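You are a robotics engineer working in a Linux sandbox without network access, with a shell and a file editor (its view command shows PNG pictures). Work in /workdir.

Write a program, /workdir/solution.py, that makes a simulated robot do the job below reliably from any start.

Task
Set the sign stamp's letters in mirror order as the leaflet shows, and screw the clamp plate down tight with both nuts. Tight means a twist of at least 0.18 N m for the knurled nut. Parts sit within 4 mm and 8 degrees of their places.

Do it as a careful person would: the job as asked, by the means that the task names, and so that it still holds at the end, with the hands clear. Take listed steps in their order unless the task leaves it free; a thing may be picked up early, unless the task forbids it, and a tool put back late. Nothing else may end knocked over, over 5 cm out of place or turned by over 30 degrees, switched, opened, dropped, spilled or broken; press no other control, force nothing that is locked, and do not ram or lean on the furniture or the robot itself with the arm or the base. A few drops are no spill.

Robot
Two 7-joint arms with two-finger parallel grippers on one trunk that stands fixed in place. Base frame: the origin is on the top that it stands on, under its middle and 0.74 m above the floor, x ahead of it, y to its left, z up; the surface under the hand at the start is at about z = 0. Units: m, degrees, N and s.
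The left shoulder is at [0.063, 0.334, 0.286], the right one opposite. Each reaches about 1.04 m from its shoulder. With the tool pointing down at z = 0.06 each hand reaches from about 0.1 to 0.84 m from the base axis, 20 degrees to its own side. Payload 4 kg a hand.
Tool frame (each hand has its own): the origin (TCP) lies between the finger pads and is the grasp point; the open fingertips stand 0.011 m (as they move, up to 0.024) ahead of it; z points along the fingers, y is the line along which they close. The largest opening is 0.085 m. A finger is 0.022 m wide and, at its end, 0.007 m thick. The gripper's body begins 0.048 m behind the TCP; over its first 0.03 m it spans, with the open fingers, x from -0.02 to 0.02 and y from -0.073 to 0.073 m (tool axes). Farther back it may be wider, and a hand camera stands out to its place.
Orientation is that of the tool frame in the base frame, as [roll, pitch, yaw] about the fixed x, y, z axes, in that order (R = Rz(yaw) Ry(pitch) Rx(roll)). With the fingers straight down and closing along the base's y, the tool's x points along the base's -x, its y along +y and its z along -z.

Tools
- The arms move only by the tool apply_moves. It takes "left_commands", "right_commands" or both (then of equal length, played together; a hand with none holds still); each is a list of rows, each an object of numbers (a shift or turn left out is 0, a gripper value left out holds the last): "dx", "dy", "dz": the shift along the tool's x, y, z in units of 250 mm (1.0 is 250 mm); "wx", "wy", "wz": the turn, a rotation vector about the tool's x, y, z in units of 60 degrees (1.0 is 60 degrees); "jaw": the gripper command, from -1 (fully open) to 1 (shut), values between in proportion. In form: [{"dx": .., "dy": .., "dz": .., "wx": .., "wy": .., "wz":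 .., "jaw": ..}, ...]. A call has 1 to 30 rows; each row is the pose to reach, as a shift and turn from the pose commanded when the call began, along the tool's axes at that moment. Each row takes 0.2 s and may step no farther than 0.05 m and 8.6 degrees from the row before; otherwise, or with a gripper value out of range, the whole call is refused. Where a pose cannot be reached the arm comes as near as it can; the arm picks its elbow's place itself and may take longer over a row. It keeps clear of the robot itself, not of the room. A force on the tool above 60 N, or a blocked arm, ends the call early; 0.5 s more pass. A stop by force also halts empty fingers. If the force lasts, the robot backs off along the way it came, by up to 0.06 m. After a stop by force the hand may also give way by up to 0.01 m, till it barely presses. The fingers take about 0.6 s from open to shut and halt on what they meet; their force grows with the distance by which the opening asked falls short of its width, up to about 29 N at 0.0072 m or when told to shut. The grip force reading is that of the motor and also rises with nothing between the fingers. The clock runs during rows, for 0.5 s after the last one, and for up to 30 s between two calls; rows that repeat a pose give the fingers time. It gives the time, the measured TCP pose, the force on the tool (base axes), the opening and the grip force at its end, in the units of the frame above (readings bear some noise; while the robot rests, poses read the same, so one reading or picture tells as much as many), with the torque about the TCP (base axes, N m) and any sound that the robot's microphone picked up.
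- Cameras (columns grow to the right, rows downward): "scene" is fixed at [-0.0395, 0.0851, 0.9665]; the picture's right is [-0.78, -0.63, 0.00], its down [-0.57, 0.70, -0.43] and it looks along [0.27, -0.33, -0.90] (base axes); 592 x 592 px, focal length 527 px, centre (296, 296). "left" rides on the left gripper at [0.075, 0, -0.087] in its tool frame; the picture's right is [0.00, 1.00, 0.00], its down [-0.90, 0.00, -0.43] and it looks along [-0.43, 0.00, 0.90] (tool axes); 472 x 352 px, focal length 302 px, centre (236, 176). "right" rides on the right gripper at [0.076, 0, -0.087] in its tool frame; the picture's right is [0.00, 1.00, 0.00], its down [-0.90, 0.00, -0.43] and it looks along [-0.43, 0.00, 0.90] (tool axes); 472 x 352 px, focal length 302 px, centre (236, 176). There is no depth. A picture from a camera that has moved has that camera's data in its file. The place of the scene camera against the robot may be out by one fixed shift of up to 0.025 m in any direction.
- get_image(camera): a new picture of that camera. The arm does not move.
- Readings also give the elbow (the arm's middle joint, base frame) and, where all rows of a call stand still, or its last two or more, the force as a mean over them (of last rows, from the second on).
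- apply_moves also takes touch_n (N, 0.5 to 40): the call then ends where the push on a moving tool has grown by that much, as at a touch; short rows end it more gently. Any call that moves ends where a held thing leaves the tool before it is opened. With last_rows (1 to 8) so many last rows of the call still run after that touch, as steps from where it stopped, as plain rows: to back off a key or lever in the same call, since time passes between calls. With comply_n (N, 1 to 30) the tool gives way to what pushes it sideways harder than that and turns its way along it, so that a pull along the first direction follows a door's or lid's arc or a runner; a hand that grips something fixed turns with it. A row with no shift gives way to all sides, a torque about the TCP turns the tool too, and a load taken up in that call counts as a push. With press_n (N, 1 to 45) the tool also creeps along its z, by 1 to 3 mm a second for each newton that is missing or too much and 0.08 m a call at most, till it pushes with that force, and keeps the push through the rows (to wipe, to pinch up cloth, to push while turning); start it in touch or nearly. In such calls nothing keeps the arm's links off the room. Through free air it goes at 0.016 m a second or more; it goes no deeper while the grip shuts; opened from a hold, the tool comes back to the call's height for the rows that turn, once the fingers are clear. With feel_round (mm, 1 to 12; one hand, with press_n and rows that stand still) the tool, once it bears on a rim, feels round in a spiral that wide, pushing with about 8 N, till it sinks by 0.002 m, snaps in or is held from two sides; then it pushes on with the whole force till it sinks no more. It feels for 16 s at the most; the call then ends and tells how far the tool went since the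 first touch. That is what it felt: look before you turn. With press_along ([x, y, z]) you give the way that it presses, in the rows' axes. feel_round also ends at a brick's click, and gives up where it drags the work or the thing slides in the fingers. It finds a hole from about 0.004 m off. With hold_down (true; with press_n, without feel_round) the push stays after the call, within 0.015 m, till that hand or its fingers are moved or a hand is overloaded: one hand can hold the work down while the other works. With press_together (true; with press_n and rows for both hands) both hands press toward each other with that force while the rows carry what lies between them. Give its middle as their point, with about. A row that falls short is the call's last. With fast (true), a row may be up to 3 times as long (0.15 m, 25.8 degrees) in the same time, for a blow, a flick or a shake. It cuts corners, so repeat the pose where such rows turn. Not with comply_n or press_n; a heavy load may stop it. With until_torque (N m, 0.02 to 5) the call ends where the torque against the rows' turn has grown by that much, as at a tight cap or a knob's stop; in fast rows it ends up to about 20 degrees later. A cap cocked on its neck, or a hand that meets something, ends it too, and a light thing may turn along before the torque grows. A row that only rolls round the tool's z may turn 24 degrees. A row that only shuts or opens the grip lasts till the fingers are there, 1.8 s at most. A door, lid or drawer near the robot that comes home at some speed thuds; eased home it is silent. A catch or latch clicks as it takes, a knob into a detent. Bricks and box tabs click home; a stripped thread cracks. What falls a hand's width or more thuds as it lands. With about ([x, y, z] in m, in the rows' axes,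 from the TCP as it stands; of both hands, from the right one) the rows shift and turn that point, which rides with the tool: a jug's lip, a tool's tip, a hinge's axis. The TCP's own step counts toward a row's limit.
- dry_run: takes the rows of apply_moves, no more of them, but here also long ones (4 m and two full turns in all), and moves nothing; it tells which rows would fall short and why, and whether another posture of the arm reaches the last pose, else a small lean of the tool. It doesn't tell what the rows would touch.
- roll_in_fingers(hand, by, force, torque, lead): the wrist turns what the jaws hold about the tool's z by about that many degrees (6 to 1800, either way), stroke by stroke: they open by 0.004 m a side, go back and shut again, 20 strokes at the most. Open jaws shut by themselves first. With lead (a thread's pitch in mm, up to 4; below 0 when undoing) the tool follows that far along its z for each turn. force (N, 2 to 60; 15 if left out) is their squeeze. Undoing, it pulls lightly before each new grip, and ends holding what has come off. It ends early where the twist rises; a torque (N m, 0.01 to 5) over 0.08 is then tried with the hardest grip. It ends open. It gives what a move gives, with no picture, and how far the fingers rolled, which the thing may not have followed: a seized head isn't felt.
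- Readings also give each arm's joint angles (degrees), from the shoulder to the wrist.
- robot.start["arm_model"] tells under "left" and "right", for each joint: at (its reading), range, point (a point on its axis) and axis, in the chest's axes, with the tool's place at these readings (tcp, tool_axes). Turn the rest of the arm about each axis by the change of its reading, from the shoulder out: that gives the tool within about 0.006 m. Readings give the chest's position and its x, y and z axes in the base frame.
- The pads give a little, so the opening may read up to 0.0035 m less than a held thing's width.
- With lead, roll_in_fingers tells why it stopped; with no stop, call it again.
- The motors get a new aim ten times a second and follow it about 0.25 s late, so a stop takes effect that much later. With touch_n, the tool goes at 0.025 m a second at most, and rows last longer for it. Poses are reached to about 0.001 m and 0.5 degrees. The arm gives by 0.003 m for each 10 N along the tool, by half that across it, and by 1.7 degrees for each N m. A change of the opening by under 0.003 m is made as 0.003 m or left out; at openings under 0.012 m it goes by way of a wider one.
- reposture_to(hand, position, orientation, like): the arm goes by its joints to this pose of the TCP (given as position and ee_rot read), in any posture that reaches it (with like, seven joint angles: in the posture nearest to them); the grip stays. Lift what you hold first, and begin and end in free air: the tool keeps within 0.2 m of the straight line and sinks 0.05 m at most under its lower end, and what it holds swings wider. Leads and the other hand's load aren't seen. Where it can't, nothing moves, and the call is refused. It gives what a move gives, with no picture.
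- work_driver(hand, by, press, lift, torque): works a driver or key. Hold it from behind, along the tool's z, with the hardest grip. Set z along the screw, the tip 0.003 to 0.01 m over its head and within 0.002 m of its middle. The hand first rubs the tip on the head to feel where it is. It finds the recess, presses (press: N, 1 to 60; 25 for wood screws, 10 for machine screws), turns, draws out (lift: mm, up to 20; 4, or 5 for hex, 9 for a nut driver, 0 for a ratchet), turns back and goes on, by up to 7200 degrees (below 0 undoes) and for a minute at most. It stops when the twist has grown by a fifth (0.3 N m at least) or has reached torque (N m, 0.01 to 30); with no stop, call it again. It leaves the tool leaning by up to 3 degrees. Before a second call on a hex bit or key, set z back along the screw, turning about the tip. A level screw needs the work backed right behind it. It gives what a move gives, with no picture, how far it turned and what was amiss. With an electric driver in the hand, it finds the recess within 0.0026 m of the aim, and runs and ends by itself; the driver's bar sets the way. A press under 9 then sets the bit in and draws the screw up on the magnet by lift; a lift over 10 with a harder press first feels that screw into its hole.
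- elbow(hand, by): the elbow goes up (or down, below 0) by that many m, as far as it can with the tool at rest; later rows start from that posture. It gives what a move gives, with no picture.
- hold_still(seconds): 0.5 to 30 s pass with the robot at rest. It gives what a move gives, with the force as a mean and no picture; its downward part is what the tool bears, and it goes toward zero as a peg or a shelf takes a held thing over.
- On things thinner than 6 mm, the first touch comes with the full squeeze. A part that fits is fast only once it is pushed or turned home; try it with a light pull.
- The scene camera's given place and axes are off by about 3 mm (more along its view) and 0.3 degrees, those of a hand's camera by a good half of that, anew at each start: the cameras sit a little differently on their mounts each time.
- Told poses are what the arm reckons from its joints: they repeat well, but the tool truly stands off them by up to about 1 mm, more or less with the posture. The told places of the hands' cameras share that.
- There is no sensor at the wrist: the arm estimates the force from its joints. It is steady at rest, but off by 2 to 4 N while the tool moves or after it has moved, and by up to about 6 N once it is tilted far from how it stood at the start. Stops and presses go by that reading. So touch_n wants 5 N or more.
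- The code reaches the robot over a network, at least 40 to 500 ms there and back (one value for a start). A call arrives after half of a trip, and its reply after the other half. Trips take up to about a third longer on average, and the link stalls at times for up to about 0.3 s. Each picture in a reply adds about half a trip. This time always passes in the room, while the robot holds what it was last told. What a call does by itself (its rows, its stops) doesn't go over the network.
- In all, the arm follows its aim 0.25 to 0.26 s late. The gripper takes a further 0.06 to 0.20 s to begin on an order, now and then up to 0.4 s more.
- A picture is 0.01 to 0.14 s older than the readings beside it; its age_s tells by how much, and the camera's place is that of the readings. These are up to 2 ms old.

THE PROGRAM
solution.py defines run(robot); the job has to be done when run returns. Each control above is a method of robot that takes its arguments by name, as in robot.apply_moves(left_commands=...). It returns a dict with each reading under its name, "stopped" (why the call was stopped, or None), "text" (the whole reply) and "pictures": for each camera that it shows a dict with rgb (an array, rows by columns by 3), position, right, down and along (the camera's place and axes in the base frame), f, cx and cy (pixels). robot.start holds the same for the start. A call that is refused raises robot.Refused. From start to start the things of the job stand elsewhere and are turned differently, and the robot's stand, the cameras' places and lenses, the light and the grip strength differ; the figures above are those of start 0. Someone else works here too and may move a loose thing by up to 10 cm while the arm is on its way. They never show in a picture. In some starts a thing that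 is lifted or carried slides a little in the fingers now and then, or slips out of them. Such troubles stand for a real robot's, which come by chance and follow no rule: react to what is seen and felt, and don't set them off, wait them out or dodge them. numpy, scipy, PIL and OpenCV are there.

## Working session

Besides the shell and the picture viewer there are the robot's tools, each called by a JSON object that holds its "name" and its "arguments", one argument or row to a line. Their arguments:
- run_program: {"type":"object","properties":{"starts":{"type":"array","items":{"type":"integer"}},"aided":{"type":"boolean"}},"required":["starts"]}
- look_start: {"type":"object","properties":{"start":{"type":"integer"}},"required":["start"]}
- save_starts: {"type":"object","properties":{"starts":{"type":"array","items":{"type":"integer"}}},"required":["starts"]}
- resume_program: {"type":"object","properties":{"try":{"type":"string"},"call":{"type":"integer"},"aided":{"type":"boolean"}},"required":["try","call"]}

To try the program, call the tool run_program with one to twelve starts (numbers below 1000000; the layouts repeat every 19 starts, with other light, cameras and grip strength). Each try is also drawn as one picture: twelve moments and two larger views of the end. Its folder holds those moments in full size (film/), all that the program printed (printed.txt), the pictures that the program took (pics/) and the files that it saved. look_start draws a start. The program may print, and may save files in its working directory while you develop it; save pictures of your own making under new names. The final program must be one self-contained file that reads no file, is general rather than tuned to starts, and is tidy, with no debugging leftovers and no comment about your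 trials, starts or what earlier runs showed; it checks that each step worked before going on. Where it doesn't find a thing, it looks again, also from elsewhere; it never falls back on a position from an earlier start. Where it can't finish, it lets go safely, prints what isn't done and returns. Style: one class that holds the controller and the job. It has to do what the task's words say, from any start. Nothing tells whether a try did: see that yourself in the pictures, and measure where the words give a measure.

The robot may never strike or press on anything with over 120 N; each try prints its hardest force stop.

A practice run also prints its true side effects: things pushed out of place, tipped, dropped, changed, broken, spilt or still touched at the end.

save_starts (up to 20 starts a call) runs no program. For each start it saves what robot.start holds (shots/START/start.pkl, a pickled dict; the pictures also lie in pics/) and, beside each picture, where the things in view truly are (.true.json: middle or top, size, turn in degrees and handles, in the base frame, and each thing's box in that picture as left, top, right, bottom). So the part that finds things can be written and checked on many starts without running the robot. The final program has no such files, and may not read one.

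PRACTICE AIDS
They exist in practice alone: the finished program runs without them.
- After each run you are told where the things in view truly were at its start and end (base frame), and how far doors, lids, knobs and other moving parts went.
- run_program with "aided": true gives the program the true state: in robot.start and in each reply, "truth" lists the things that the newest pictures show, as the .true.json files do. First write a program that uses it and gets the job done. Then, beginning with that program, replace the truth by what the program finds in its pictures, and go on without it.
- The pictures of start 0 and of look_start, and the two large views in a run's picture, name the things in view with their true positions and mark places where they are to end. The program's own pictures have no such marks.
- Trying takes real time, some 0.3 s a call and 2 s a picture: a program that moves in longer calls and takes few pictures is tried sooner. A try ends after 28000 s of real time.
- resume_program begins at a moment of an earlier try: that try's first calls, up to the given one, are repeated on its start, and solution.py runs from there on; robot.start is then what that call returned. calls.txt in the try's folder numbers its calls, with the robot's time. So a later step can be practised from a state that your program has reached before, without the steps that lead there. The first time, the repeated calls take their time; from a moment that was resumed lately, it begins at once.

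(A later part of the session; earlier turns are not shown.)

```bash
cd /workdir && ls && wc -l src/*.py && cat src/00_head.py
```

```text
__pycache__
dev
pics
runs
shots
solution.py
src
src_ctx4
src_ctx5
src_ctx6
src_ctx7a
src_ctx8a
start0
   207 src/00_head.py
   122 src/10_control.py
   243 src/20_plan.py
   211 src/30_look.py
   236 src/35_find.py
   206 src/37_track.py
   255 src/40_grasp.py
   460 src/50_job.py
  1940 total
"""Sets the letters of a sign stamp in mirror order and screws the clamp plate down with both nuts.

Lengths are in metres and angles in degrees. A pose is a 4 x 4 matrix. The frame of a part has its
origin in the middle of its underside; on the bed and on a stamp, x runs along the row of letters
and y towards their heads.
"""
import collections
import contextlib
import itertools
from types import SimpleNamespace

import cv2
import numpy as np
from numpy.linalg import inv, norm
from scipy import ndimage
from scipy.spatial.transform import Rotation


def turn(axis, degrees):
    """Poses that turn about the x, y or z axis."""
    angle = np.radians(np.asarray(degrees, float))
    i, j = {"x": (1, 2), "y": (2, 0), "z": (0, 1)}[axis]
    pose = np.tile(np.eye(4), angle.shape + (1, 1))
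    pose[..., i, i] = pose[..., j, j] = np.cos(angle)
    pose[..., j, i], pose[..., i, j] = np.sin(angle), -np.sin(angle)
    return pose


def shift(x=0.0, y=0.0, z=0.0):
    pose = np.eye(4)
    pose[:3, 3] = x, y, z
    return pose


def flat(x, y, yaw, z=0.0):
    return shift(x, y, z) @ turn("z", yaw)


def from_vector(vector):
    """The pose with this shift and this rotation vector."""
    pose = shift(*vector[:3])
    pose[:3, :3] = Rotation.from_rotvec(np.radians(vector[3:])).as_matrix()
    return pose


def to_vector(pose):
    spin = np.degrees(Rotation.from_matrix(pose[..., :3, :3]).as_rotvec())
    return np.concatenate([pose[..., :3, 3], spin], axis=-1)


def carry(pose, points):
    """Points given in the frame of a pose (or of many), told in the frame around it."""
    return np.asarray(points, float) @ np.swapaxes(pose[..., :3, :3], -1, -2) + pose[..., None, :3, 3]


def yaw_of(pose):
    return np.degrees(np.arctan2(pose[1, 0], pose[0, 0]))


def lean_of(pose):
    """How far the z axis stands off the vertical."""
    return np.degrees(np.arccos(np.clip(pose[2, 2], -1, 1)))


def apart(first, second):
    """The level distance between two poses."""
    return norm(first[:2, 3] - second[:2, 3])


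def wrap(degrees):
    return (degrees + 180) % 360 - 180


def unit(vector):
    return vector / (norm(vector) + 1e-12)


def level(distance, degrees):
    """The spread, in six freedoms, of a thing that can only slide and turn on a level top."""
    return [distance, distance, 0, 0, 0, degrees]


def oblong(length, width, y=0.0):
    return np.array([(-1, -1), (1, -1), (1, 1), (-1, 1)]) * [length / 2, width / 2] + [0, y]


def circle(radius, count):
    return radius * turn("z", np.arange(count) * 360 / count)[:, :2, 0]


def corners_of(boxes):
    return np.array([carry(pose, np.array(list(itertools.product((-1, 1), repeat=3))) * half) for pose, half in boxes])


def box(x, y, z):
    """A box from its three spans, as its pose and its half sizes."""
    spans = np.array([x, y, z], float)
    return shift(*spans.mean(axis=1)), abs(spans[:, 1] - spans[:, 0]) / 2


# What the leaflet shows, from left to right as seen from above; the upper row comes first.
ROWS = ((0.021, ("G", "N", "I", "R", "P", "S")), (-0.021, ("daisy", "R", "I", "A", "F", "daisy")))
SAME_UPSIDE_DOWN = ("I", "N", "daisy")

# The parts.
STAMP_WIDTH, STAMP_DEPTH, STAMP_BODY, STAMP_TOP = 0.0196, 0.022, 0.035, 0.037
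FOOT_DEPTH, FOOT_TOP = 0.030, 0.007
BED_LENGTH, BED_WIDTH, BED_TOP = 0.244, 0.090, 0.0184
POCKET_LENGTH, POCKET_WIDTH, POCKET_FLOOR = 0.1214, 0.031, 0.012
ROW_GAP = 0.0018  # the room beside a stamp that is lowered into its row
STUD_X, STUD_TOP, STUD_RADIUS = 0.100, 0.037, 0.003
PLATE_LENGTH, PLATE_WIDTH, PLATE_THICK = 0.232, 0.082, 0.006
WINDOW_LENGTH, WINDOW_WIDTH = 0.126, 0.024
BAR_GRIP = 0.016  # from the plate's middle to half way between an edge and the far side of the bar between the windows
PLATE_ON_REST, PLATE_ON_BED = 0.014, POCKET_FLOOR + FOOT_TOP
NUT_RADIUS, NUT_THICK, NUT_BORE, KNURL = 0.013, 0.010, 0.0036, 45.0
NUT_SEAT = PLATE_ON_BED + PLATE_THICK
LEAFLET_WIDTH, LEAFLET_LENGTH, LEAFLET_LEAN, WALL_BEHIND = 0.42, 0.33, 25.0, 0.185


def block(length, width, bottom, top, x=0.0, y=0.0):
    return box((x - length / 2, x + length / 2), (y - width / 2, y + width / 2), (bottom, top))


SOLIDS = {
    "stamp": [block(STAMP_WIDTH, FOOT_DEPTH, 0, FOOT_TOP), block(STAMP_WIDTH, STAMP_DEPTH, 0, STAMP_TOP)],
    "nut": [(turn("z", a) @ shift(z=NUT_THICK / 2), np.array([0.012, 0.005, NUT_THICK / 2])) for a in (0, 45, 90, 135)],
    "bed": [block(BED_LENGTH, BED_WIDTH, 0, BED_TOP)] + [block(0.006, 0.006, 0, STUD_TOP, x) for x in (-STUD_X, STUD_X)],
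    "plate": [block(PLATE_LENGTH, PLATE_WIDTH, 0, PLATE_THICK)],
    "rest": [block(0.012, 0.09, 0, PLATE_ON_REST, x) for x in (-0.078, 0.078)] + [block(0.168, 0.014, 0, PLATE_ON_REST)],
    "leaflet": [(turn("x", -LEAFLET_LEAN) @ shift(0, 0.04, LEAFLET_LENGTH / 2),
                 np.array([LEAFLET_WIDTH / 2 + 0.04, 0.04, LEAFLET_LENGTH / 2])),
                box((-1, 1), (WALL_BEHIND, WALL_BEHIND + 0.3), (0, 1.5))],
}

OPAQUE = {
    "stamp": [block(STAMP_WIDTH, FOOT_DEPTH, 0, FOOT_TOP), block(STAMP_WIDTH, STAMP_DEPTH, 0, STAMP_BODY)],
    "nut": [(pose, half - 0.0005) for pose, half in SOLIDS["nut"]],
    "plate": [block(PLATE_LENGTH, width, 0, PLATE_THICK, 0, y) for width, y in ((0.008, -0.037), (0.018, 0), (0.008, 0.037))]
    + [block(0.053, PLATE_WIDTH, 0, PLATE_THICK, x) for x in (-0.0895, 0.0895)],
}
GLYPH_BOX = block(0.016, 0.018, STAMP_BODY, STAMP_TOP)
MIDDLE = {"stamp": 0.018, "nut": NUT_THICK / 2, "plate": PLATE_THICK / 2}

# The ways in which a small part can lie, each with the turn about the vertical after which it looks the same.
LIES = {"stamp": [(np.eye(4), 180), (turn("y", 90), 360), (turn("x", 98), 360), (turn("x", 180), 180)],
        "nut": [(np.eye(4), 1), (turn("x", 90), 180)]}

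# The axes along which a small part can be gripped, each with the height on the part at which it is gripped.
AXES = {"stamp": [((1, 0, 0), 0.029), ((0, 1, 0), 0.029), ((0, 0, 1), STAMP_TOP / 2)],
        "nut": [((x, y, 0), NUT_THICK / 2) for x, y in circle(1, 12)[:6]]}

# How the large parts are sought: the height of the map, the colours that speak for them, and weighted oblongs (length, width, y).
PATTERNS = {
    "bed": (BED_TOP, {"bright": 1, "dark": 0.4}, [(2, BED_LENGTH, BED_WIDTH, 0), (-1, BED_LENGTH + 0.036, BED_WIDTH + 0.03, 0)]),
    "plate": (PLATE_THICK, {"dark": 1, "bright": 0.3, "wood": -0.7},
              [(2, PLATE_LENGTH, PLATE_WIDTH, 0), (-1, PLATE_LENGTH + 0.036, PLATE_WIDTH + 0.03, 0)]
              + [(-2, WINDOW_LENGTH, WINDOW_WIDTH, y) for y, _ in ROWS]),
    "leaflet": (0.0, {"paper": 1}, [(2, LEAFLET_WIDTH, 0.016, 0.008), (-1, LEAFLET_WIDTH + 0.04, 0.036, -0.002)]),
}

# The outlines of the raised glyphs as seen from above, as x, y pairs in tenths of a millimetre.
GLYPHS = {
    "A": ["-20 89 -79 -89 -45 -89 -31 -44 31 -44 45 -89 79 -89 20 89",
          "22 -16 -22 -16 0 55"],
    "F": ["-65 89 -65 60 28 60 28 5 -62 5 -62 -24 28 -24 28 -89 64 -89 64 89"],
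    "G": ["12 88 -22 89 -44 82 -64 68 -74 46 -44 36 -36 50 -22 58 6 60 28 50 41 32 46 0 42 -26 26 -51 6 -60 -22 -58 "
          "-46 -45 -46 -24 -9 -24 -9 4 -80 4 -79 -60 -58 -76 -28 -88 2 -90 34 -82 56 -66 73 -38 79 -4 76 26 66 54 52 71 "
          "36 82"],
    "I": ["-18 -89 18 -89 18 89 -18 89"],
    "N": ["-75 -89 -38 -89 43 40 43 -89 75 -89 75 89 38 89 -43 -40 -43 89 -75 89"],
    "P": ["-58 76 -72 56 -75 28 -68 4 -56 -12 -34 -24 -10 -27 35 -27 35 -89 70 -89 70 89 -16 89 -40 85",
          "35 60 35 3 -16 3 -33 15 -38 33 -31 51 -12 60"],
    "R": ["78 89 -20 89 -46 82 -62 68 -70 46 -68 20 -54 -4 -34 -17 -77 -89 -38 -89 2 -22 43 -22 43 -89 78 -89",
          "-30 50 -16 59 43 59 43 8 -16 9 -30 20 -34 35"],
    "S": ["-44 82 -62 64 -66 46 -36 42 -20 59 8 62 26 57 33 44 22 29 -36 11 -56 2 -70 -14 -74 -34 -69 -62 -50 -80 "
          "-18 -89 26 -88 54 -76 67 -61 74 -42 44 -36 28 -55 2 -62 -20 -59 -38 -48 -39 -34 -22 -20 28 -6 56 8 67 30 "
          "66 54 56 70 38 83 10 89 -14 89"],
    "daisy": ["50 -29 69 -22 79 0 69 22 50 29 54 48 40 68 15 71 0 58 -15 71 -40 68 -54 48 -50 29 -69 22 -79 0 -69 -22 "
              "-50 -29 -54 -48 -40 -68 -15 -71 0 -58 15 -71 40 -68 54 -48"],
}
PATCH_STEP = 0.0009  # the size of a pixel in the small pictures by which glyphs are told apart
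SHARP = 0.0009  # the size of a pixel on a thing, under which a picture is good enough to take the thing by

# The robot.
SIDE = {"left": 1.0, "right": -1.0}
SHOULDER = {hand: np.array([0.06, 0.33 * side, 0.286]) for hand, side in SIDE.items()}
UPPER_ARM, FOREARM, WRIST_TO_TCP, FULL_OPENING = 0.4208, 0.3143, 0.3095, 0.085
WRIST_REACH, ROLL_RANGE = (0.252, 0.722), 176.0
MAST_BOX = box((-0.09, 0.073), (-0.025, 0.025), (0.06, 0.096))
MAST_RODS = [((0, 0, -0.03), (0, 0, 0.02), 0.05), ((0, 0, 0.02), (0, 0, 0.1), 0.033), ((0, 0, 0.1), (-0.185, 0, 0.7), 0.02)]
DOWN = turn("x", 180)  # the tool points down, with its camera on the +x side
CRUISE, TALLEST = 0.34, 0.3  # the TCP's height in unknown air, and that of the tallest thing on the table
UPRIGHT = 0.309  # the wrist's distance from the arm's base at which, at that height, the upper arm stands upright
HOVER = {"stamp": 0.06, "nut": 0.07, "plate": 0.1}  # how far back a hand stands to look at a thing before taking it
NUT_OPENING, STROKE = 0.035, 112.5  # the opening between strokes on a nut, and the turn of one stroke
NUT_GRIP = 0.0145  # the height of the pads' middle over a carried nut's underside
NUT_FLATS, NUT_FORCE = 0.024, 28.0  # the opening on the flats of a nut, and the squeeze, in N, with which it is turned
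FULL_SQUEEZE = 0.008  # how far under a thing's width the opening has to be asked for a hand's whole strength
PAD = 0.012  # how far the middle of the pads lies ahead of the TCP
TOUCH = 6.0  # the push, in N, that counts as a touch
MOST_CALLS = 1150  # the job is given up after so many calls to the robot
LOOKOUTS = ((-72, 0.22), (-45, 0.36), (-15, 0.36), (25, 0.28), (75, 0.18))  # bearings, outwards from ahead, and distances from an arm's base

# The map of free air.
MAP_CORNER, MAP_SHAPE, MAP_CELL = np.array([-0.2, -0.75, 0.0]), (80, 120, 32), 0.0125
MAP_POINTS = MAP_CORNER + (np.moveaxis(np.indices(MAP_SHAPE), 0, -1) + 0.5) * MAP_CELL
```

```bash
cd /workdir && cat src/50_job.py
```

```text
    # ---------------------------------------------------------------- checking the bed

    def fit_bed(self, view, guess, spread, reaches):
        """Fits the bed near a guessed pose. A plate on it has some play there, so the two are fitted apart and then averaged."""
        others = self.opaque(self.known(state=("held", "stray", "loose")))
        if not self.known("plate", ("set",)):
            return self.fit([view], self.bed, guess, spread, reaches, others)
        move, place = guess @ inv(self.bed.pose), self.plate.slot.place
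        rest = [(move @ pose, half) for pose, half in self.opaque(self.known("stamp", ("set",)) + self.known("nut", ("set",)))]
        plate = self.fit([view], self.plate, guess @ place, spread, reaches, others + rest)
        bed = self.fit([view], self.bed, plate[0] @ inv(place), level(0.001, 0.5), (3, 2, 1.5), others)
        between, count = to_vector(inv(bed[0] @ place) @ plate[0]), bed[2] + plate[2]
        return bed[0] @ from_vector(between / 2), (bed[1] * bed[2] + plate[1] * plate[2]) / max(count, 1), count

    def measure_bed(self, view):
        """Finds the bed in a picture, near where it stood or else anywhere; gives whether it did."""
        pose, support, count = self.fit_bed(view, self.bed.pose, level(0.002, 1), (5, 3, 2, 1.5))
        if support < 0.85:
            found, bar = self.best_place(view, "bed")[1], support + 0.08
            found = found @ turn("z", 180 * (abs(wrap(yaw_of(found) - yaw_of(self.bed.pose))) > 90))
            for guess, (x, y) in itertools.product((self.bed.pose, found), [(0, 0), *circle(0.0025, 4), *circle(0.006, 8)]):
                other = self.fit_bed(view, guess @ shift(x, y), level(0.003, 2), (6, 4, 2, 1.5))
                if other[1] > max(bar, support) and other[2] > max(0.6 * count * (guess is not found), 80):
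                    pose, support, count = other
        self.last = support, count
        if support < 0.55 or count < 40:
            return False
        self.bed.pose = pose
        for thing in self.known("stamp") + self.known("nut"):
            if thing.pose[2, 3] < 0.005 and self.within(thing, self.bed):
                thing.state = "gone"  # it was a set part, seen before the bed was known to have moved
        return True

    def measure_stud(self, view, place):
        """Shifts the bed till a nut's stud stands where a picture shows it, lighter than the plate; gives whether it does."""
        foot = self.bed.pose @ place
        rings = [np.c_[circle(STUD_RADIUS, 16), np.full(16, z)] for z in (0, STUD_TOP - NUT_SEAT - 0.001)]
        outline, step = self.project(view, carry(foot, np.vstack(rings))), 0.25
        middle, size = outline.mean(axis=0), self.pixel_size(view, foot[:3, 3])
        half, reach, rim = (int(length / size / step) for length in (0.008, 0.008, 0.002))
        hull = cv2.convexHull(np.int32((outline - middle) / step + half + 0.5))
        inside = cv2.fillConvexPoly(np.zeros((2 * half + 1,) * 2, np.float32), hull, 1)
        near = cv2.dilate(inside, np.ones((2 * rim + 1,) * 2))
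        light = self.sample(np.log(view.signal[..., 0] + 4), self.grid(np.r_[middle, 0], 2 * (half + reach) + 1, step)[..., :2])
        _, best, _, peak = cv2.minMaxLoc(np.nan_to_num(cv2.matchTemplate(light, inside, cv2.TM_CCOEFF_NORMED, mask=near)))
        height = (NUT_SEAT + STUD_TOP) / 2
        move = self.on_level(view, middle + (np.array(peak) - reach) * step, height) - self.on_level(view, middle, height)
        self.last = best, move
        if best > 0.66:
            self.bed.pose = shift(*move) @ self.bed.pose
        return best > 0.66

    def sits(self, views, part):
        """Whether pictures show a set part in its slot, or None if they show too little of it. A nut may stand high on its stud."""
        place, is_nut = self.pose_of(part), part.kind == "nut"
        others = self.opaque([other for other in self.known(state=("set", "stray", "loose")) if other is not part])
        top = carry(place, np.c_[circle(0.008, 8), np.full(8, 2 * MIDDLE[part.kind] + 0.001)])
        showing = [view for view in views if self.in_sight(view, top, others).all()]
        guesses, reaches = [place @ shift(z=rise) for rise in ((0, 0.005) if is_nut or len(views) > 1 else (0,))], (6, 4, 2, 1.5)
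        if part.glyph:
            guesses = [guess @ shift(x) for guess in guesses for x in np.arange(-3, 6) * 0.001]
            guesses = [max(guesses, key=lambda guess: sum(self.likeness(view, part.glyph, guess) for view in showing))]
            reaches = (3, 2, 1.5)
        spread = [0.002, 0.001, 0.002 if len(views) > 1 else 0.0005, 1.5, 1.5, 2]
        pose, support, count = max((self.fit(views, part, guess, spread, reaches, others) for guess in guesses), key=lambda fit: fit[1])
        like = max((self.likeness(view, part.glyph, pose) for view in showing), default=0) if part.glyph else 1
        off = to_vector(inv(place) @ pose)
        self.trace("sits", part.kind, part.glyph, len(views), len(showing), support, count, like, (off * [1e3, 1e3, 1e3, 1, 1, 1]).round(1))
        if count < 25 or not (showing or part.kind == "plate"):
            return None
        if is_nut and off[2] > 0.002 and len(views) > 1:
            part.tight = False
        return bool(support > 0.5 and like > 0.6 and np.all(abs(off) < [0.0055, 0.003, 0.01 if is_nut else 0.003, 5, 5, 6]))

    def note_set(self, part, slot):
        """Notes a part as set in a slot. After a nut, both nuts are due to be tried."""
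        part.state, part.slot = "set", slot
        for nut in self.known("nut", ("set",)):
            nut.tight = False

    def check_set(self, hand, part, slot):
        """Looks whether a part that was let go sits in its slot."""
        self.note_set(part, slot)
        view = self.look(hand)
        last_stamp = part.kind == "stamp" and not self.open_slots("stamp")
        self.unchecked |= not (self.measure_bed(view) and self.sits([view], part)) or last_stamp

    def inspect(self):
        """Looks over the bed from several sides; what is not in its slot is struck off, to be sought and set again."""
        covered = self.known("plate", ("set",))
        doubted, views = [part for part in self.known(state=("set",)) if not (covered and part.kind == "stamp")], []
        verdicts = [None] * len(doubted)
        for hand in itertools.islice(self.overlook(self.bed.pose), 4):
            view, before = self.look(hand), self.bed.pose
            if self.measure_bed(view):
                for earlier in views:
                    earlier.told = self.bed.pose @ inv(before) @ earlier.told
                views.append(view)
                for k, part in enumerate(doubted if len(views) > 1 else ()):
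                    verdict = verdicts[k] or self.sits(views[-2:], part)
                    verdicts[k] = verdicts[k] if verdict is None else verdict
            if len(views) == 3 or (len(views) == 2 and all(verdicts)):
                break
        if not views:
            self.search(lambda: self.latest is not None and self.measure_bed(self.latest), "the type bed")
            return
        for part, verdict in zip(doubted, verdicts):
            if verdict is False:
                self.unset(part)
        self.unchecked = False

    def unset(self, part):
        """Strikes off a part that is not in its slot; the stamps after it in its row have to come out too."""
        x, y, _ = part.slot.place[:3, 3]
        for later in self.known("stamp", ("set",)):
            if part.kind == "stamp" and later.slot.place[1, 3] == y and later.slot.place[0, 3] > x:
                later.pose, later.state = self.pose_of(later), "loose"
        self.forget(part)

    # ---------------------------------------------------------------- setting the parts

    def bring(self, hand, place, height, aside=(0, 0)):
        """Carries the load to just above its place on the bed, and measures both from there."""
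        load = self.held[hand]
        for _ in range(4):
            goal = self.bed.pose @ place @ inv(load.grip)
            arrived = self.travel(hand, self.bed.pose @ shift(*aside, height) @ place @ inv(load.grip), onward=goal)
            if not self.holds(hand):
                return False
            if arrived:
                view = self.look(hand)
                if not self.measure_grip(view, hand) or (load.kind == "nut" and lean_of(load.grip @ DOWN) > 8):
                    return False
                if not self.measure_bed(view) + (load.kind == "nut" and self.measure_stud(view, place)):
                    self.unchecked = True
                    return False
                if self.alike(self.bed.pose @ place @ inv(load.grip), goal):
                    return self.holds(hand)
        return False

    def hold_at(self, hand, place, height, **options):
        """Takes the load, if it is still there, straight to a height over a place on the bed."""
        if self.holds(hand):
            self.straight(hand, shift(z=height) @ self.bed.pose @ place @ inv(self.held[hand].grip), **options)

    def height_over(self, hand, place):
        return (inv(self.bed.pose @ place) @ self.pose_of(self.held[hand]))[2, 3]

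    def feel_in(self, hand, width):
        """Feels round with the load, which bears on a rim, till it sinks."""
        self.play(hand, [self.aim[hand]] * 2, press_n=8.0, feel_round=width)

    def seat_stamp(self, hand, slot):
        """Lowers the held stamp into its row beside the last one, and slides it up to that."""
        stamp = self.held[hand]
        for stray in (0, 0.0007, -0.0007):
            place = shift(slot.slide + stray) @ slot.place
            if not self.bring(hand, place, 0.052):
                return False
            if stray:
                self.close_row(hand, slot)
            self.hold_at(hand, place, 0.012 if stray else 0.042, stride=0.005)
            if 0.0025 < self.lower(hand, self.bed.pose @ place) < 0.021 and self.holds(hand):
                self.feel_in(hand, 2)
            if not self.holds(hand):
                return False
            above = self.height_over(hand, place)
            if above < 0.0025:
                along = (inv(self.pose_of(stamp)) @ self.bed.pose @ slot.place)[0, 3] * (slot.slide > 0)
                slide = self.bed.pose[:3, 0] * along + [0, 0, max(0.0004 - above, 0)]
                self.straight(hand, shift(*slide) @ self.tool(hand), stride=0.001, touch_n=TOUCH)
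                return self.holds(hand)
            self.lift(hand, 0.052 - above, stride=0.01)
            if not self.holds(hand):
                return False
        return False

    def close_row(self, hand, slot):
        """Pushes the stamps of a row together with the held one, whose foot stays above the rim."""
        touching = shift(slot.slide - ROW_GAP) @ slot.place
        self.hold_at(hand, shift(0.01) @ touching, 0.052)
        self.hold_at(hand, shift(0.01) @ touching, 0.012, stride=0.004, touch_n=TOUCH)
        self.hold_at(hand, touching, 0.012, stride=0.002, touch_n=TOUCH)

    def wriggle(self, hand, place, heights, width, rows):
        """Takes the load from one height over a place to another in spirals, so that its edges find their way.

        Gives whether it got there without meeting a push.
        """
        count, grip = np.arange(1, rows + 1), self.held[hand].grip
        radii = width * (1 - abs(count % 48 / 24 - 1))
        points = np.c_[radii[:, None] * turn("z", 45 * count)[:, :2, 0], np.linspace(*heights, rows)]
        poses = np.array([self.bed.pose @ place @ shift(*point) @ inv(grip) for point in points])
        return not self.play(hand, poses, touch_n=TOUCH + 3)

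    def seat_plate(self, hand, slot):
        """Lowers the held plate over the stamps and then over the studs; it has to stay level, or it wedges."""
        stamps, studs = POCKET_FLOOR + STAMP_BODY - PLATE_ON_BED, STUD_TOP - PLATE_ON_BED
        heights = (stamps + 0.003, stamps - 0.002, studs + 0.0015, studs - 0.0035, studs - 0.007)
        for width in (0.0013, 0.0018, 0.0023):
            tool = inv(self.bed.pose) @ self.tool(hand)
            lookout = 0.045 * np.sign(self.held[hand].grip[0, 0]), np.copysign(0.07, tool[1, 3])  # the camera over the bed's end
            if not self.bring(hand, slot.place, 0.075, lookout):
                return False
            self.hold_at(hand, slot.place, 0.065)
            self.hold_at(hand, slot.place, heights[0], stride=0.008)
            legs = zip(zip(heights, heights[1:]), (width, width / 2, width, width / 2), (72, 24, 120, 24))
            if all(self.holds(hand) and self.wriggle(hand, slot.place, *leg) for leg in legs) and self.holds(hand):
                for _ in range(2):
                    above = self.lower(hand, self.bed.pose @ slot.place)
                    if min(above, self.lowest_finger(self.tool(hand), PLATE_WIDTH) - BED_TOP) < 0.0025 or not self.holds(hand):
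                        return self.holds(hand)
                    self.wriggle(hand, slot.place, (above + 0.001, 0.002), width / 2, 48)
                    if not self.holds(hand):
                        return False
            if self.holds(hand):
                self.wriggle(hand, slot.place, (self.height_over(hand, slot.place) + 0.002, heights[0] + 0.005), 0.001, 48)
            self.hold_at(hand, slot.place, 0.075, stride=0.01)
            if not self.holds(hand):
                return False
        return False

    def seat_nut(self, hand, slot):
        """Sets the held nut on its stud and starts it on the thread, turning it about its own axis.

        A nut that lies upside down slides past the thread; it is taken off again and turned over.
        """
        nut = self.held[hand]
        place = slot.place @ turn("z", yaw_of(inv(self.bed.pose) @ self.station(hand, slot) @ turn("z", -60) @ nut.grip))
        for _ in range(3):
            if not self.bring(hand, place, 0.045):
                return False
            self.hold_at(hand, place, 0.018, stride=0.008)
            if self.holds(hand) and self.lower(hand, self.bed.pose @ place, -0.004) > 0.009 and self.holds(hand):
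                self.feel_in(hand, 3)
            if not self.holds(hand):
                return False
            off = (inv(self.bed.pose @ place) @ self.pose_of(nut))[:3, 3]
            self.trace("nut at", off)
            if off[2] < 0.009 and norm(off[:2]) < 0.006:
                axis = shift(*self.pose_of(nut)[:3, 3])
                self.play(hand, axis @ turn("z", np.linspace(-7.5, -120, 16)) @ inv(axis) @ self.aim[hand], press_n=5.0)
                if not self.holds(hand) or self.height_over(hand, place) > 0.0028:
                    return self.holds(hand)
                self.play(hand, axis @ turn("z", np.linspace(7.5, 135, 18)) @ inv(axis) @ self.aim[hand])
                self.lift(hand, 0.06, stride=0.005)
                if self.holds(hand):
                    self.turn_over(hand, slot)
                return False
            self.lift(hand, 0.04, stride=0.01)
            if not self.holds(hand):
                return False
        return False

    def turn_over(self, hand, slot):
        """Passes the held nut to the other hand, which takes it from the opposite face and puts it down."""
        nut, taker, grip = self.held[hand], self.other(hand), self.grip(NUT_GRIP, 0)
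        balls = self.hand_balls(NUT_OPENING + 0.006)
        meetings = [[self.from_polar(one, [0, radius, height, roll * SIDE[one], -90 * SIDE[one], 0])[0]
                     for one, roll in ((hand, -90), (taker, 0))] for radius in (0.32, 0.27) for height in (0.24, CRUISE)]
        offer, grasp = max(meetings, key=lambda poses: min(self.gaps(hand, poses, balls).min(), 0.02))
        if not (self.travel(hand, offer) and self.holds(hand)):
            return
        grasp = shift(*self.middle("nut", self.pose_of(nut)) - self.middle("nut", grasp @ grip)) @ grasp
        if self.fly(taker, grasp @ shift(z=-0.1), NUT_OPENING + 0.006, grasp) and self.holds(hand):
            self.straight(taker, grasp @ shift(z=-0.02))
            if not self.straight(taker, grasp, stride=0.004, touch_n=TOUCH + 2):
                self.set_jaw(taker, 0.0)
                self.let_go(hand, 0.014)
                nut.state, nut.hand, nut.grip, self.held[taker] = "held", taker, grip, nut
            self.straight(taker, grasp @ shift(z=-0.1))
        if self.holds(taker):
            self.put_aside(taker, slot)

    def station(self, hand, slot):
        """The tool's pose half way through a stroke on a nut, rolled so that the hand has the most room."""
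        balls, on_bed = self.hand_balls(NUT_OPENING), [self.bed, *self.known(state=("set",))]
        over = self.bed.pose @ slot.place @ shift(z=0.003 + self.fingertip(2 * NUT_RADIUS)) @ DOWN
        polar, options = self.to_polar(hand, over), []
        for polar[3] in (0, 30, -30, 60, -60, 90, -90):
            pose = self.from_polar(hand, polar)[0]
            options.append((self.gaps(hand, pose @ turn("z", np.linspace(-80, 80, 9)), balls, on_bed).min().clip(max=0.015), pose))
        return max(options, key=lambda option: option[0])[1]

    def roll(self, hand, pose, opening=None, **options):
        """Goes to a pose that differs mostly by a roll: all else is made good first, since a pure roll may go faster."""
        angle = yaw_of(inv(self.aim[hand]) @ pose)
        rest = angle - np.clip(angle, -6, 6)
        poses = [*self.line(self.aim[hand], pose @ turn("z", -rest), 0.008),
                 *pose @ turn("z", np.linspace(-rest, 0, int(np.ceil(abs(rest) / 22)) + 1)[1:])]
        return self.play(hand, poses, opening, **options)

    def stroke(self, hand, start, squeeze):
        """Grips the nut on its stud, turns it by one stroke and lets go; gives the widths between the pads before and after."""
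        self.roll(hand, start, NUT_OPENING)
        self.play(hand, [start, start], squeeze)
        before = self.opening(hand)
        if abs(before - 2 * NUT_RADIUS) < 0.005:
            self.roll(hand, start @ turn("z", STROKE), until_torque=0.9)
        after = self.opening(hand)
        self.set_jaw(hand, NUT_OPENING)
        return before, after

    def tighten(self, hand, station):
        """Turns a nut till it stands fast and the pads ride up over its knurls; gives whether they did.

        That takes about twice the twist that is asked for. A strong hand is eased, or it would turn the loose bed instead.
        A stroke begins on the flats where the last one ended, and brings the pads onto a ridge if the nut does not follow.
        """
        self.set_jaw(hand, 0.0)
        squeeze = NUT_FLATS - FULL_SQUEEZE * NUT_FORCE / max(self.state[hand + "_finger_force"], 0.7 * NUT_FORCE)
        angle, rises = -STROKE / 2, 0
        for count in range(28):
            before, after = self.stroke(hand, station @ turn("z", angle), squeeze)
            self.trace("stroke", count, angle, before * 1e3, after * 1e3, ((self.tool(hand) - station)[:3, 3] * 1e3).round(1), squeeze * 1e3)
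            rises += after - before > 0.0005
            if rises == 2 or abs(after - 2 * NUT_RADIUS) > 0.005:
                break
            angle += STROKE + KNURL / 4 * (after > 2 * NUT_RADIUS - 0.0014)
            angle = (angle + (STROKE + KNURL) / 2) % KNURL - (STROKE + KNURL) / 2
        return rises == 2

    def turn_down(self, nut):
        """Goes down over a nut that sits on its stud, and tightens it."""
        hand, slot = nut.hand, nut.slot
        self.count_try(slot)
        grasp = self.station(hand, slot) @ turn("z", -STROKE / 2)
        if self.travel(hand, shift(z=HOVER["nut"]) @ grasp, NUT_OPENING + 0.006, grasp) and self.measure_bed(self.look(hand)):
            station = self.station(hand, slot)
            grasp = station @ turn("z", -STROKE / 2)
            self.straight(hand, shift(z=0.03) @ grasp)
            self.straight(hand, grasp, stride=0.004, touch_n=TOUCH + 2)
            nut.tight = norm(self.tool(hand)[:3, 3] - grasp[:3, 3]) < 0.003 and self.tighten(hand, station)
            self.lift(hand, HOVER["nut"], stride=0.015)
        self.unchecked |= not nut.tight or (not self.open_slots() and all(nut.tight for nut in self.known("nut", ("set",))))

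    # ---------------------------------------------------------------- the job

    @staticmethod
    def places():
        """The slots on the bed in the order in which they are filled. The stamps of a row, but for the last, are slid together."""
        for y, glyphs in ROWS:
            for index, glyph in enumerate(glyphs):
                slide = ROW_GAP * (index < len(glyphs) - 1)
                place = shift((index + 0.5) * STAMP_WIDTH - POCKET_LENGTH / 2 + ROW_GAP - slide, y, POCKET_FLOOR)
                name = f"the {glyph} stamp of the {'upper' if y > 0 else 'lower'} row"
                yield SimpleNamespace(kind="stamp", glyph=glyph, name=name, place=place, slide=slide, tries=0)
        yield SimpleNamespace(kind="plate", glyph=None, name="the clamp plate", place=shift(z=PLATE_ON_BED), tries=0)
        for x, side in ((-STUD_X, "left"), (STUD_X, "right")):
            yield SimpleNamespace(kind="nut", glyph=None, name=f"the {side} nut", place=shift(x, 0, NUT_SEAT), tries=0)

    def open_slots(self, kind=None):
        taken = [part.slot for part in self.known(state=("set",))]
        return [slot for slot in self.slots if kind in (None, slot.kind) and not any(slot is one for one in taken)]

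    @staticmethod
    def count_try(slot):
        slot.tries += 1
        if slot.tries > 8:
            raise RuntimeError(f"{slot.name} does not go home")

    def claim(self):
        """Counts a nut that is found on its stud as set, since it must not be pulled; likewise the plate, if it lies home."""
        for slot in self.open_slots():
            place = self.bed.pose @ slot.place
            for part in self.known(slot.kind, ("loose", "stray")) if slot.kind != "stamp" else ():
                off = self.middle(slot.kind, part.pose) - self.middle(slot.kind, place)
                if slot.kind == "nut":
                    home = norm(off[:2]) < 0.009 and -0.008 < off[2] < 0.014 and not self.open_slots("plate")
                else:
                    home = norm(off) < 0.003 and abs(part.pose[:3, 0] @ place[:3, 0]) > 0.9995 and not self.open_slots("stamp")
                if home:
                    self.count_try(slot)
                    self.note_set(part, slot)
                    part.hand = min(sorted(self.calibrated), key=lambda hand: abs(norm(place[:2, 3] - SHOULDER[hand][:2]) - 0.42) + 0.1 * self.cramped(hand))
                    self.unchecked = True
                    break

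    def in_the_way(self):
        """The things that have to be put down properly before the job goes on; those that can be taken come first."""
        strays = self.known(state=("stray",)) + [thing for thing in self.known() if thing.kind != "plate" and thing.pose[2, 3] > 0.005]
        free = [thing for thing in strays if any(self.ways(thing))]
        beside = [thing for thing in self.known() if thing.kind != "plate" and any(apart(thing.pose, stray.pose) < 0.06 for stray in strays)]
        return free or [thing for thing in beside if any(self.ways(thing))] or strays

    def fill(self, slot):
        """Takes the next step towards getting a part into a slot."""
        self.search(lambda: self.known(slot.kind, glyph=slot.glyph) or self.in_the_way(), slot.name)
        things = self.known(slot.kind, glyph=slot.glyph)
        if slot.kind == "plate" and things and abs(wrap(yaw_of(self.plate.pose) - yaw_of(self.bed.pose))) > 90:
            self.plate.pose = self.plate.pose @ turn("z", 180)
        way = self.go_for(things, slot) if things else None
        if way is None:
            return
        self.count_try(slot)
        seat = {"stamp": self.seat_stamp, "plate": self.seat_plate, "nut": self.seat_nut}[slot.kind]
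        if way.direct and seat(way.hand, slot):
            self.let_go(way.hand, 0.01 if slot.kind == "nut" else 0.007)
            self.check_set(way.hand, way.thing, slot)
        elif self.holds(way.hand):
            self.put_aside(way.hand, slot)

    def step(self):
        """Does the first thing that is still to be done; gives whether there was any."""
        self.claim()
        slack, open_slots = [nut for nut in self.known("nut", ("set",)) if not nut.tight], self.open_slots()
        if self.spill is not None:
            self.look_round()
        elif self.unchecked:
            self.inspect()
        elif strays := self.in_the_way():
            if way := self.go_for(strays):
                self.unchecked |= apart(way.grasp, self.bed.pose) < 0.13
                self.put_aside(way.hand)
        elif slack:
            self.turn_down(max(slack, key=lambda nut: nut.slot.place[0, 3]))
        elif open_slots:
            self.fill(open_slots[0])
        else:
            return False
        return True

    def do_job(self):
        self.get_ready()
        if all(self.step() for _ in range(300)):
            raise RuntimeError("too much went wrong")

    def withdraw(self):
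        """Puts down what a hand still holds, and takes both hands clear of the work."""
        for hand in sorted(SIDE, key=lambda hand: hand in self.parked):
            with contextlib.suppress(RuntimeError, self.robot.Refused):
                if self.holds(hand):
                    self.put_aside(hand)
            with contextlib.suppress(RuntimeError, self.robot.Refused):
                if self.holds(hand):
                    self.lift(hand, -self.tool(hand)[2, 3], stride=0.004, touch_n=TOUCH)
                    self.let_go(hand)
                if hand not in self.parked:
                    self.set_jaw(hand, self.opening(hand) + 0.007)
                    self.lift(hand, max(0.12 - self.tool(hand)[2, 3], 0), stride=0.015)
                    self.park(hand)

    def run(self):
        try:
            self.do_job()
        except Exception as trouble:
            undone = [f"{slot.name} is not in place" for slot in self.open_slots()]
            undone += [f"{nut.slot.name} is not tight" for nut in self.known("nut", ("set",)) if not nut.tight]
            print(f"Not done, since {trouble}: {'; '.join(undone) or 'the last check is missing'}.")
        else:
            print("Done: the letters are set, the plate is on and both nuts are tight.")
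        self.withdraw()

    def trace(self, *words):
        pass


def run(robot):
    SignStamp(robot).run()
```

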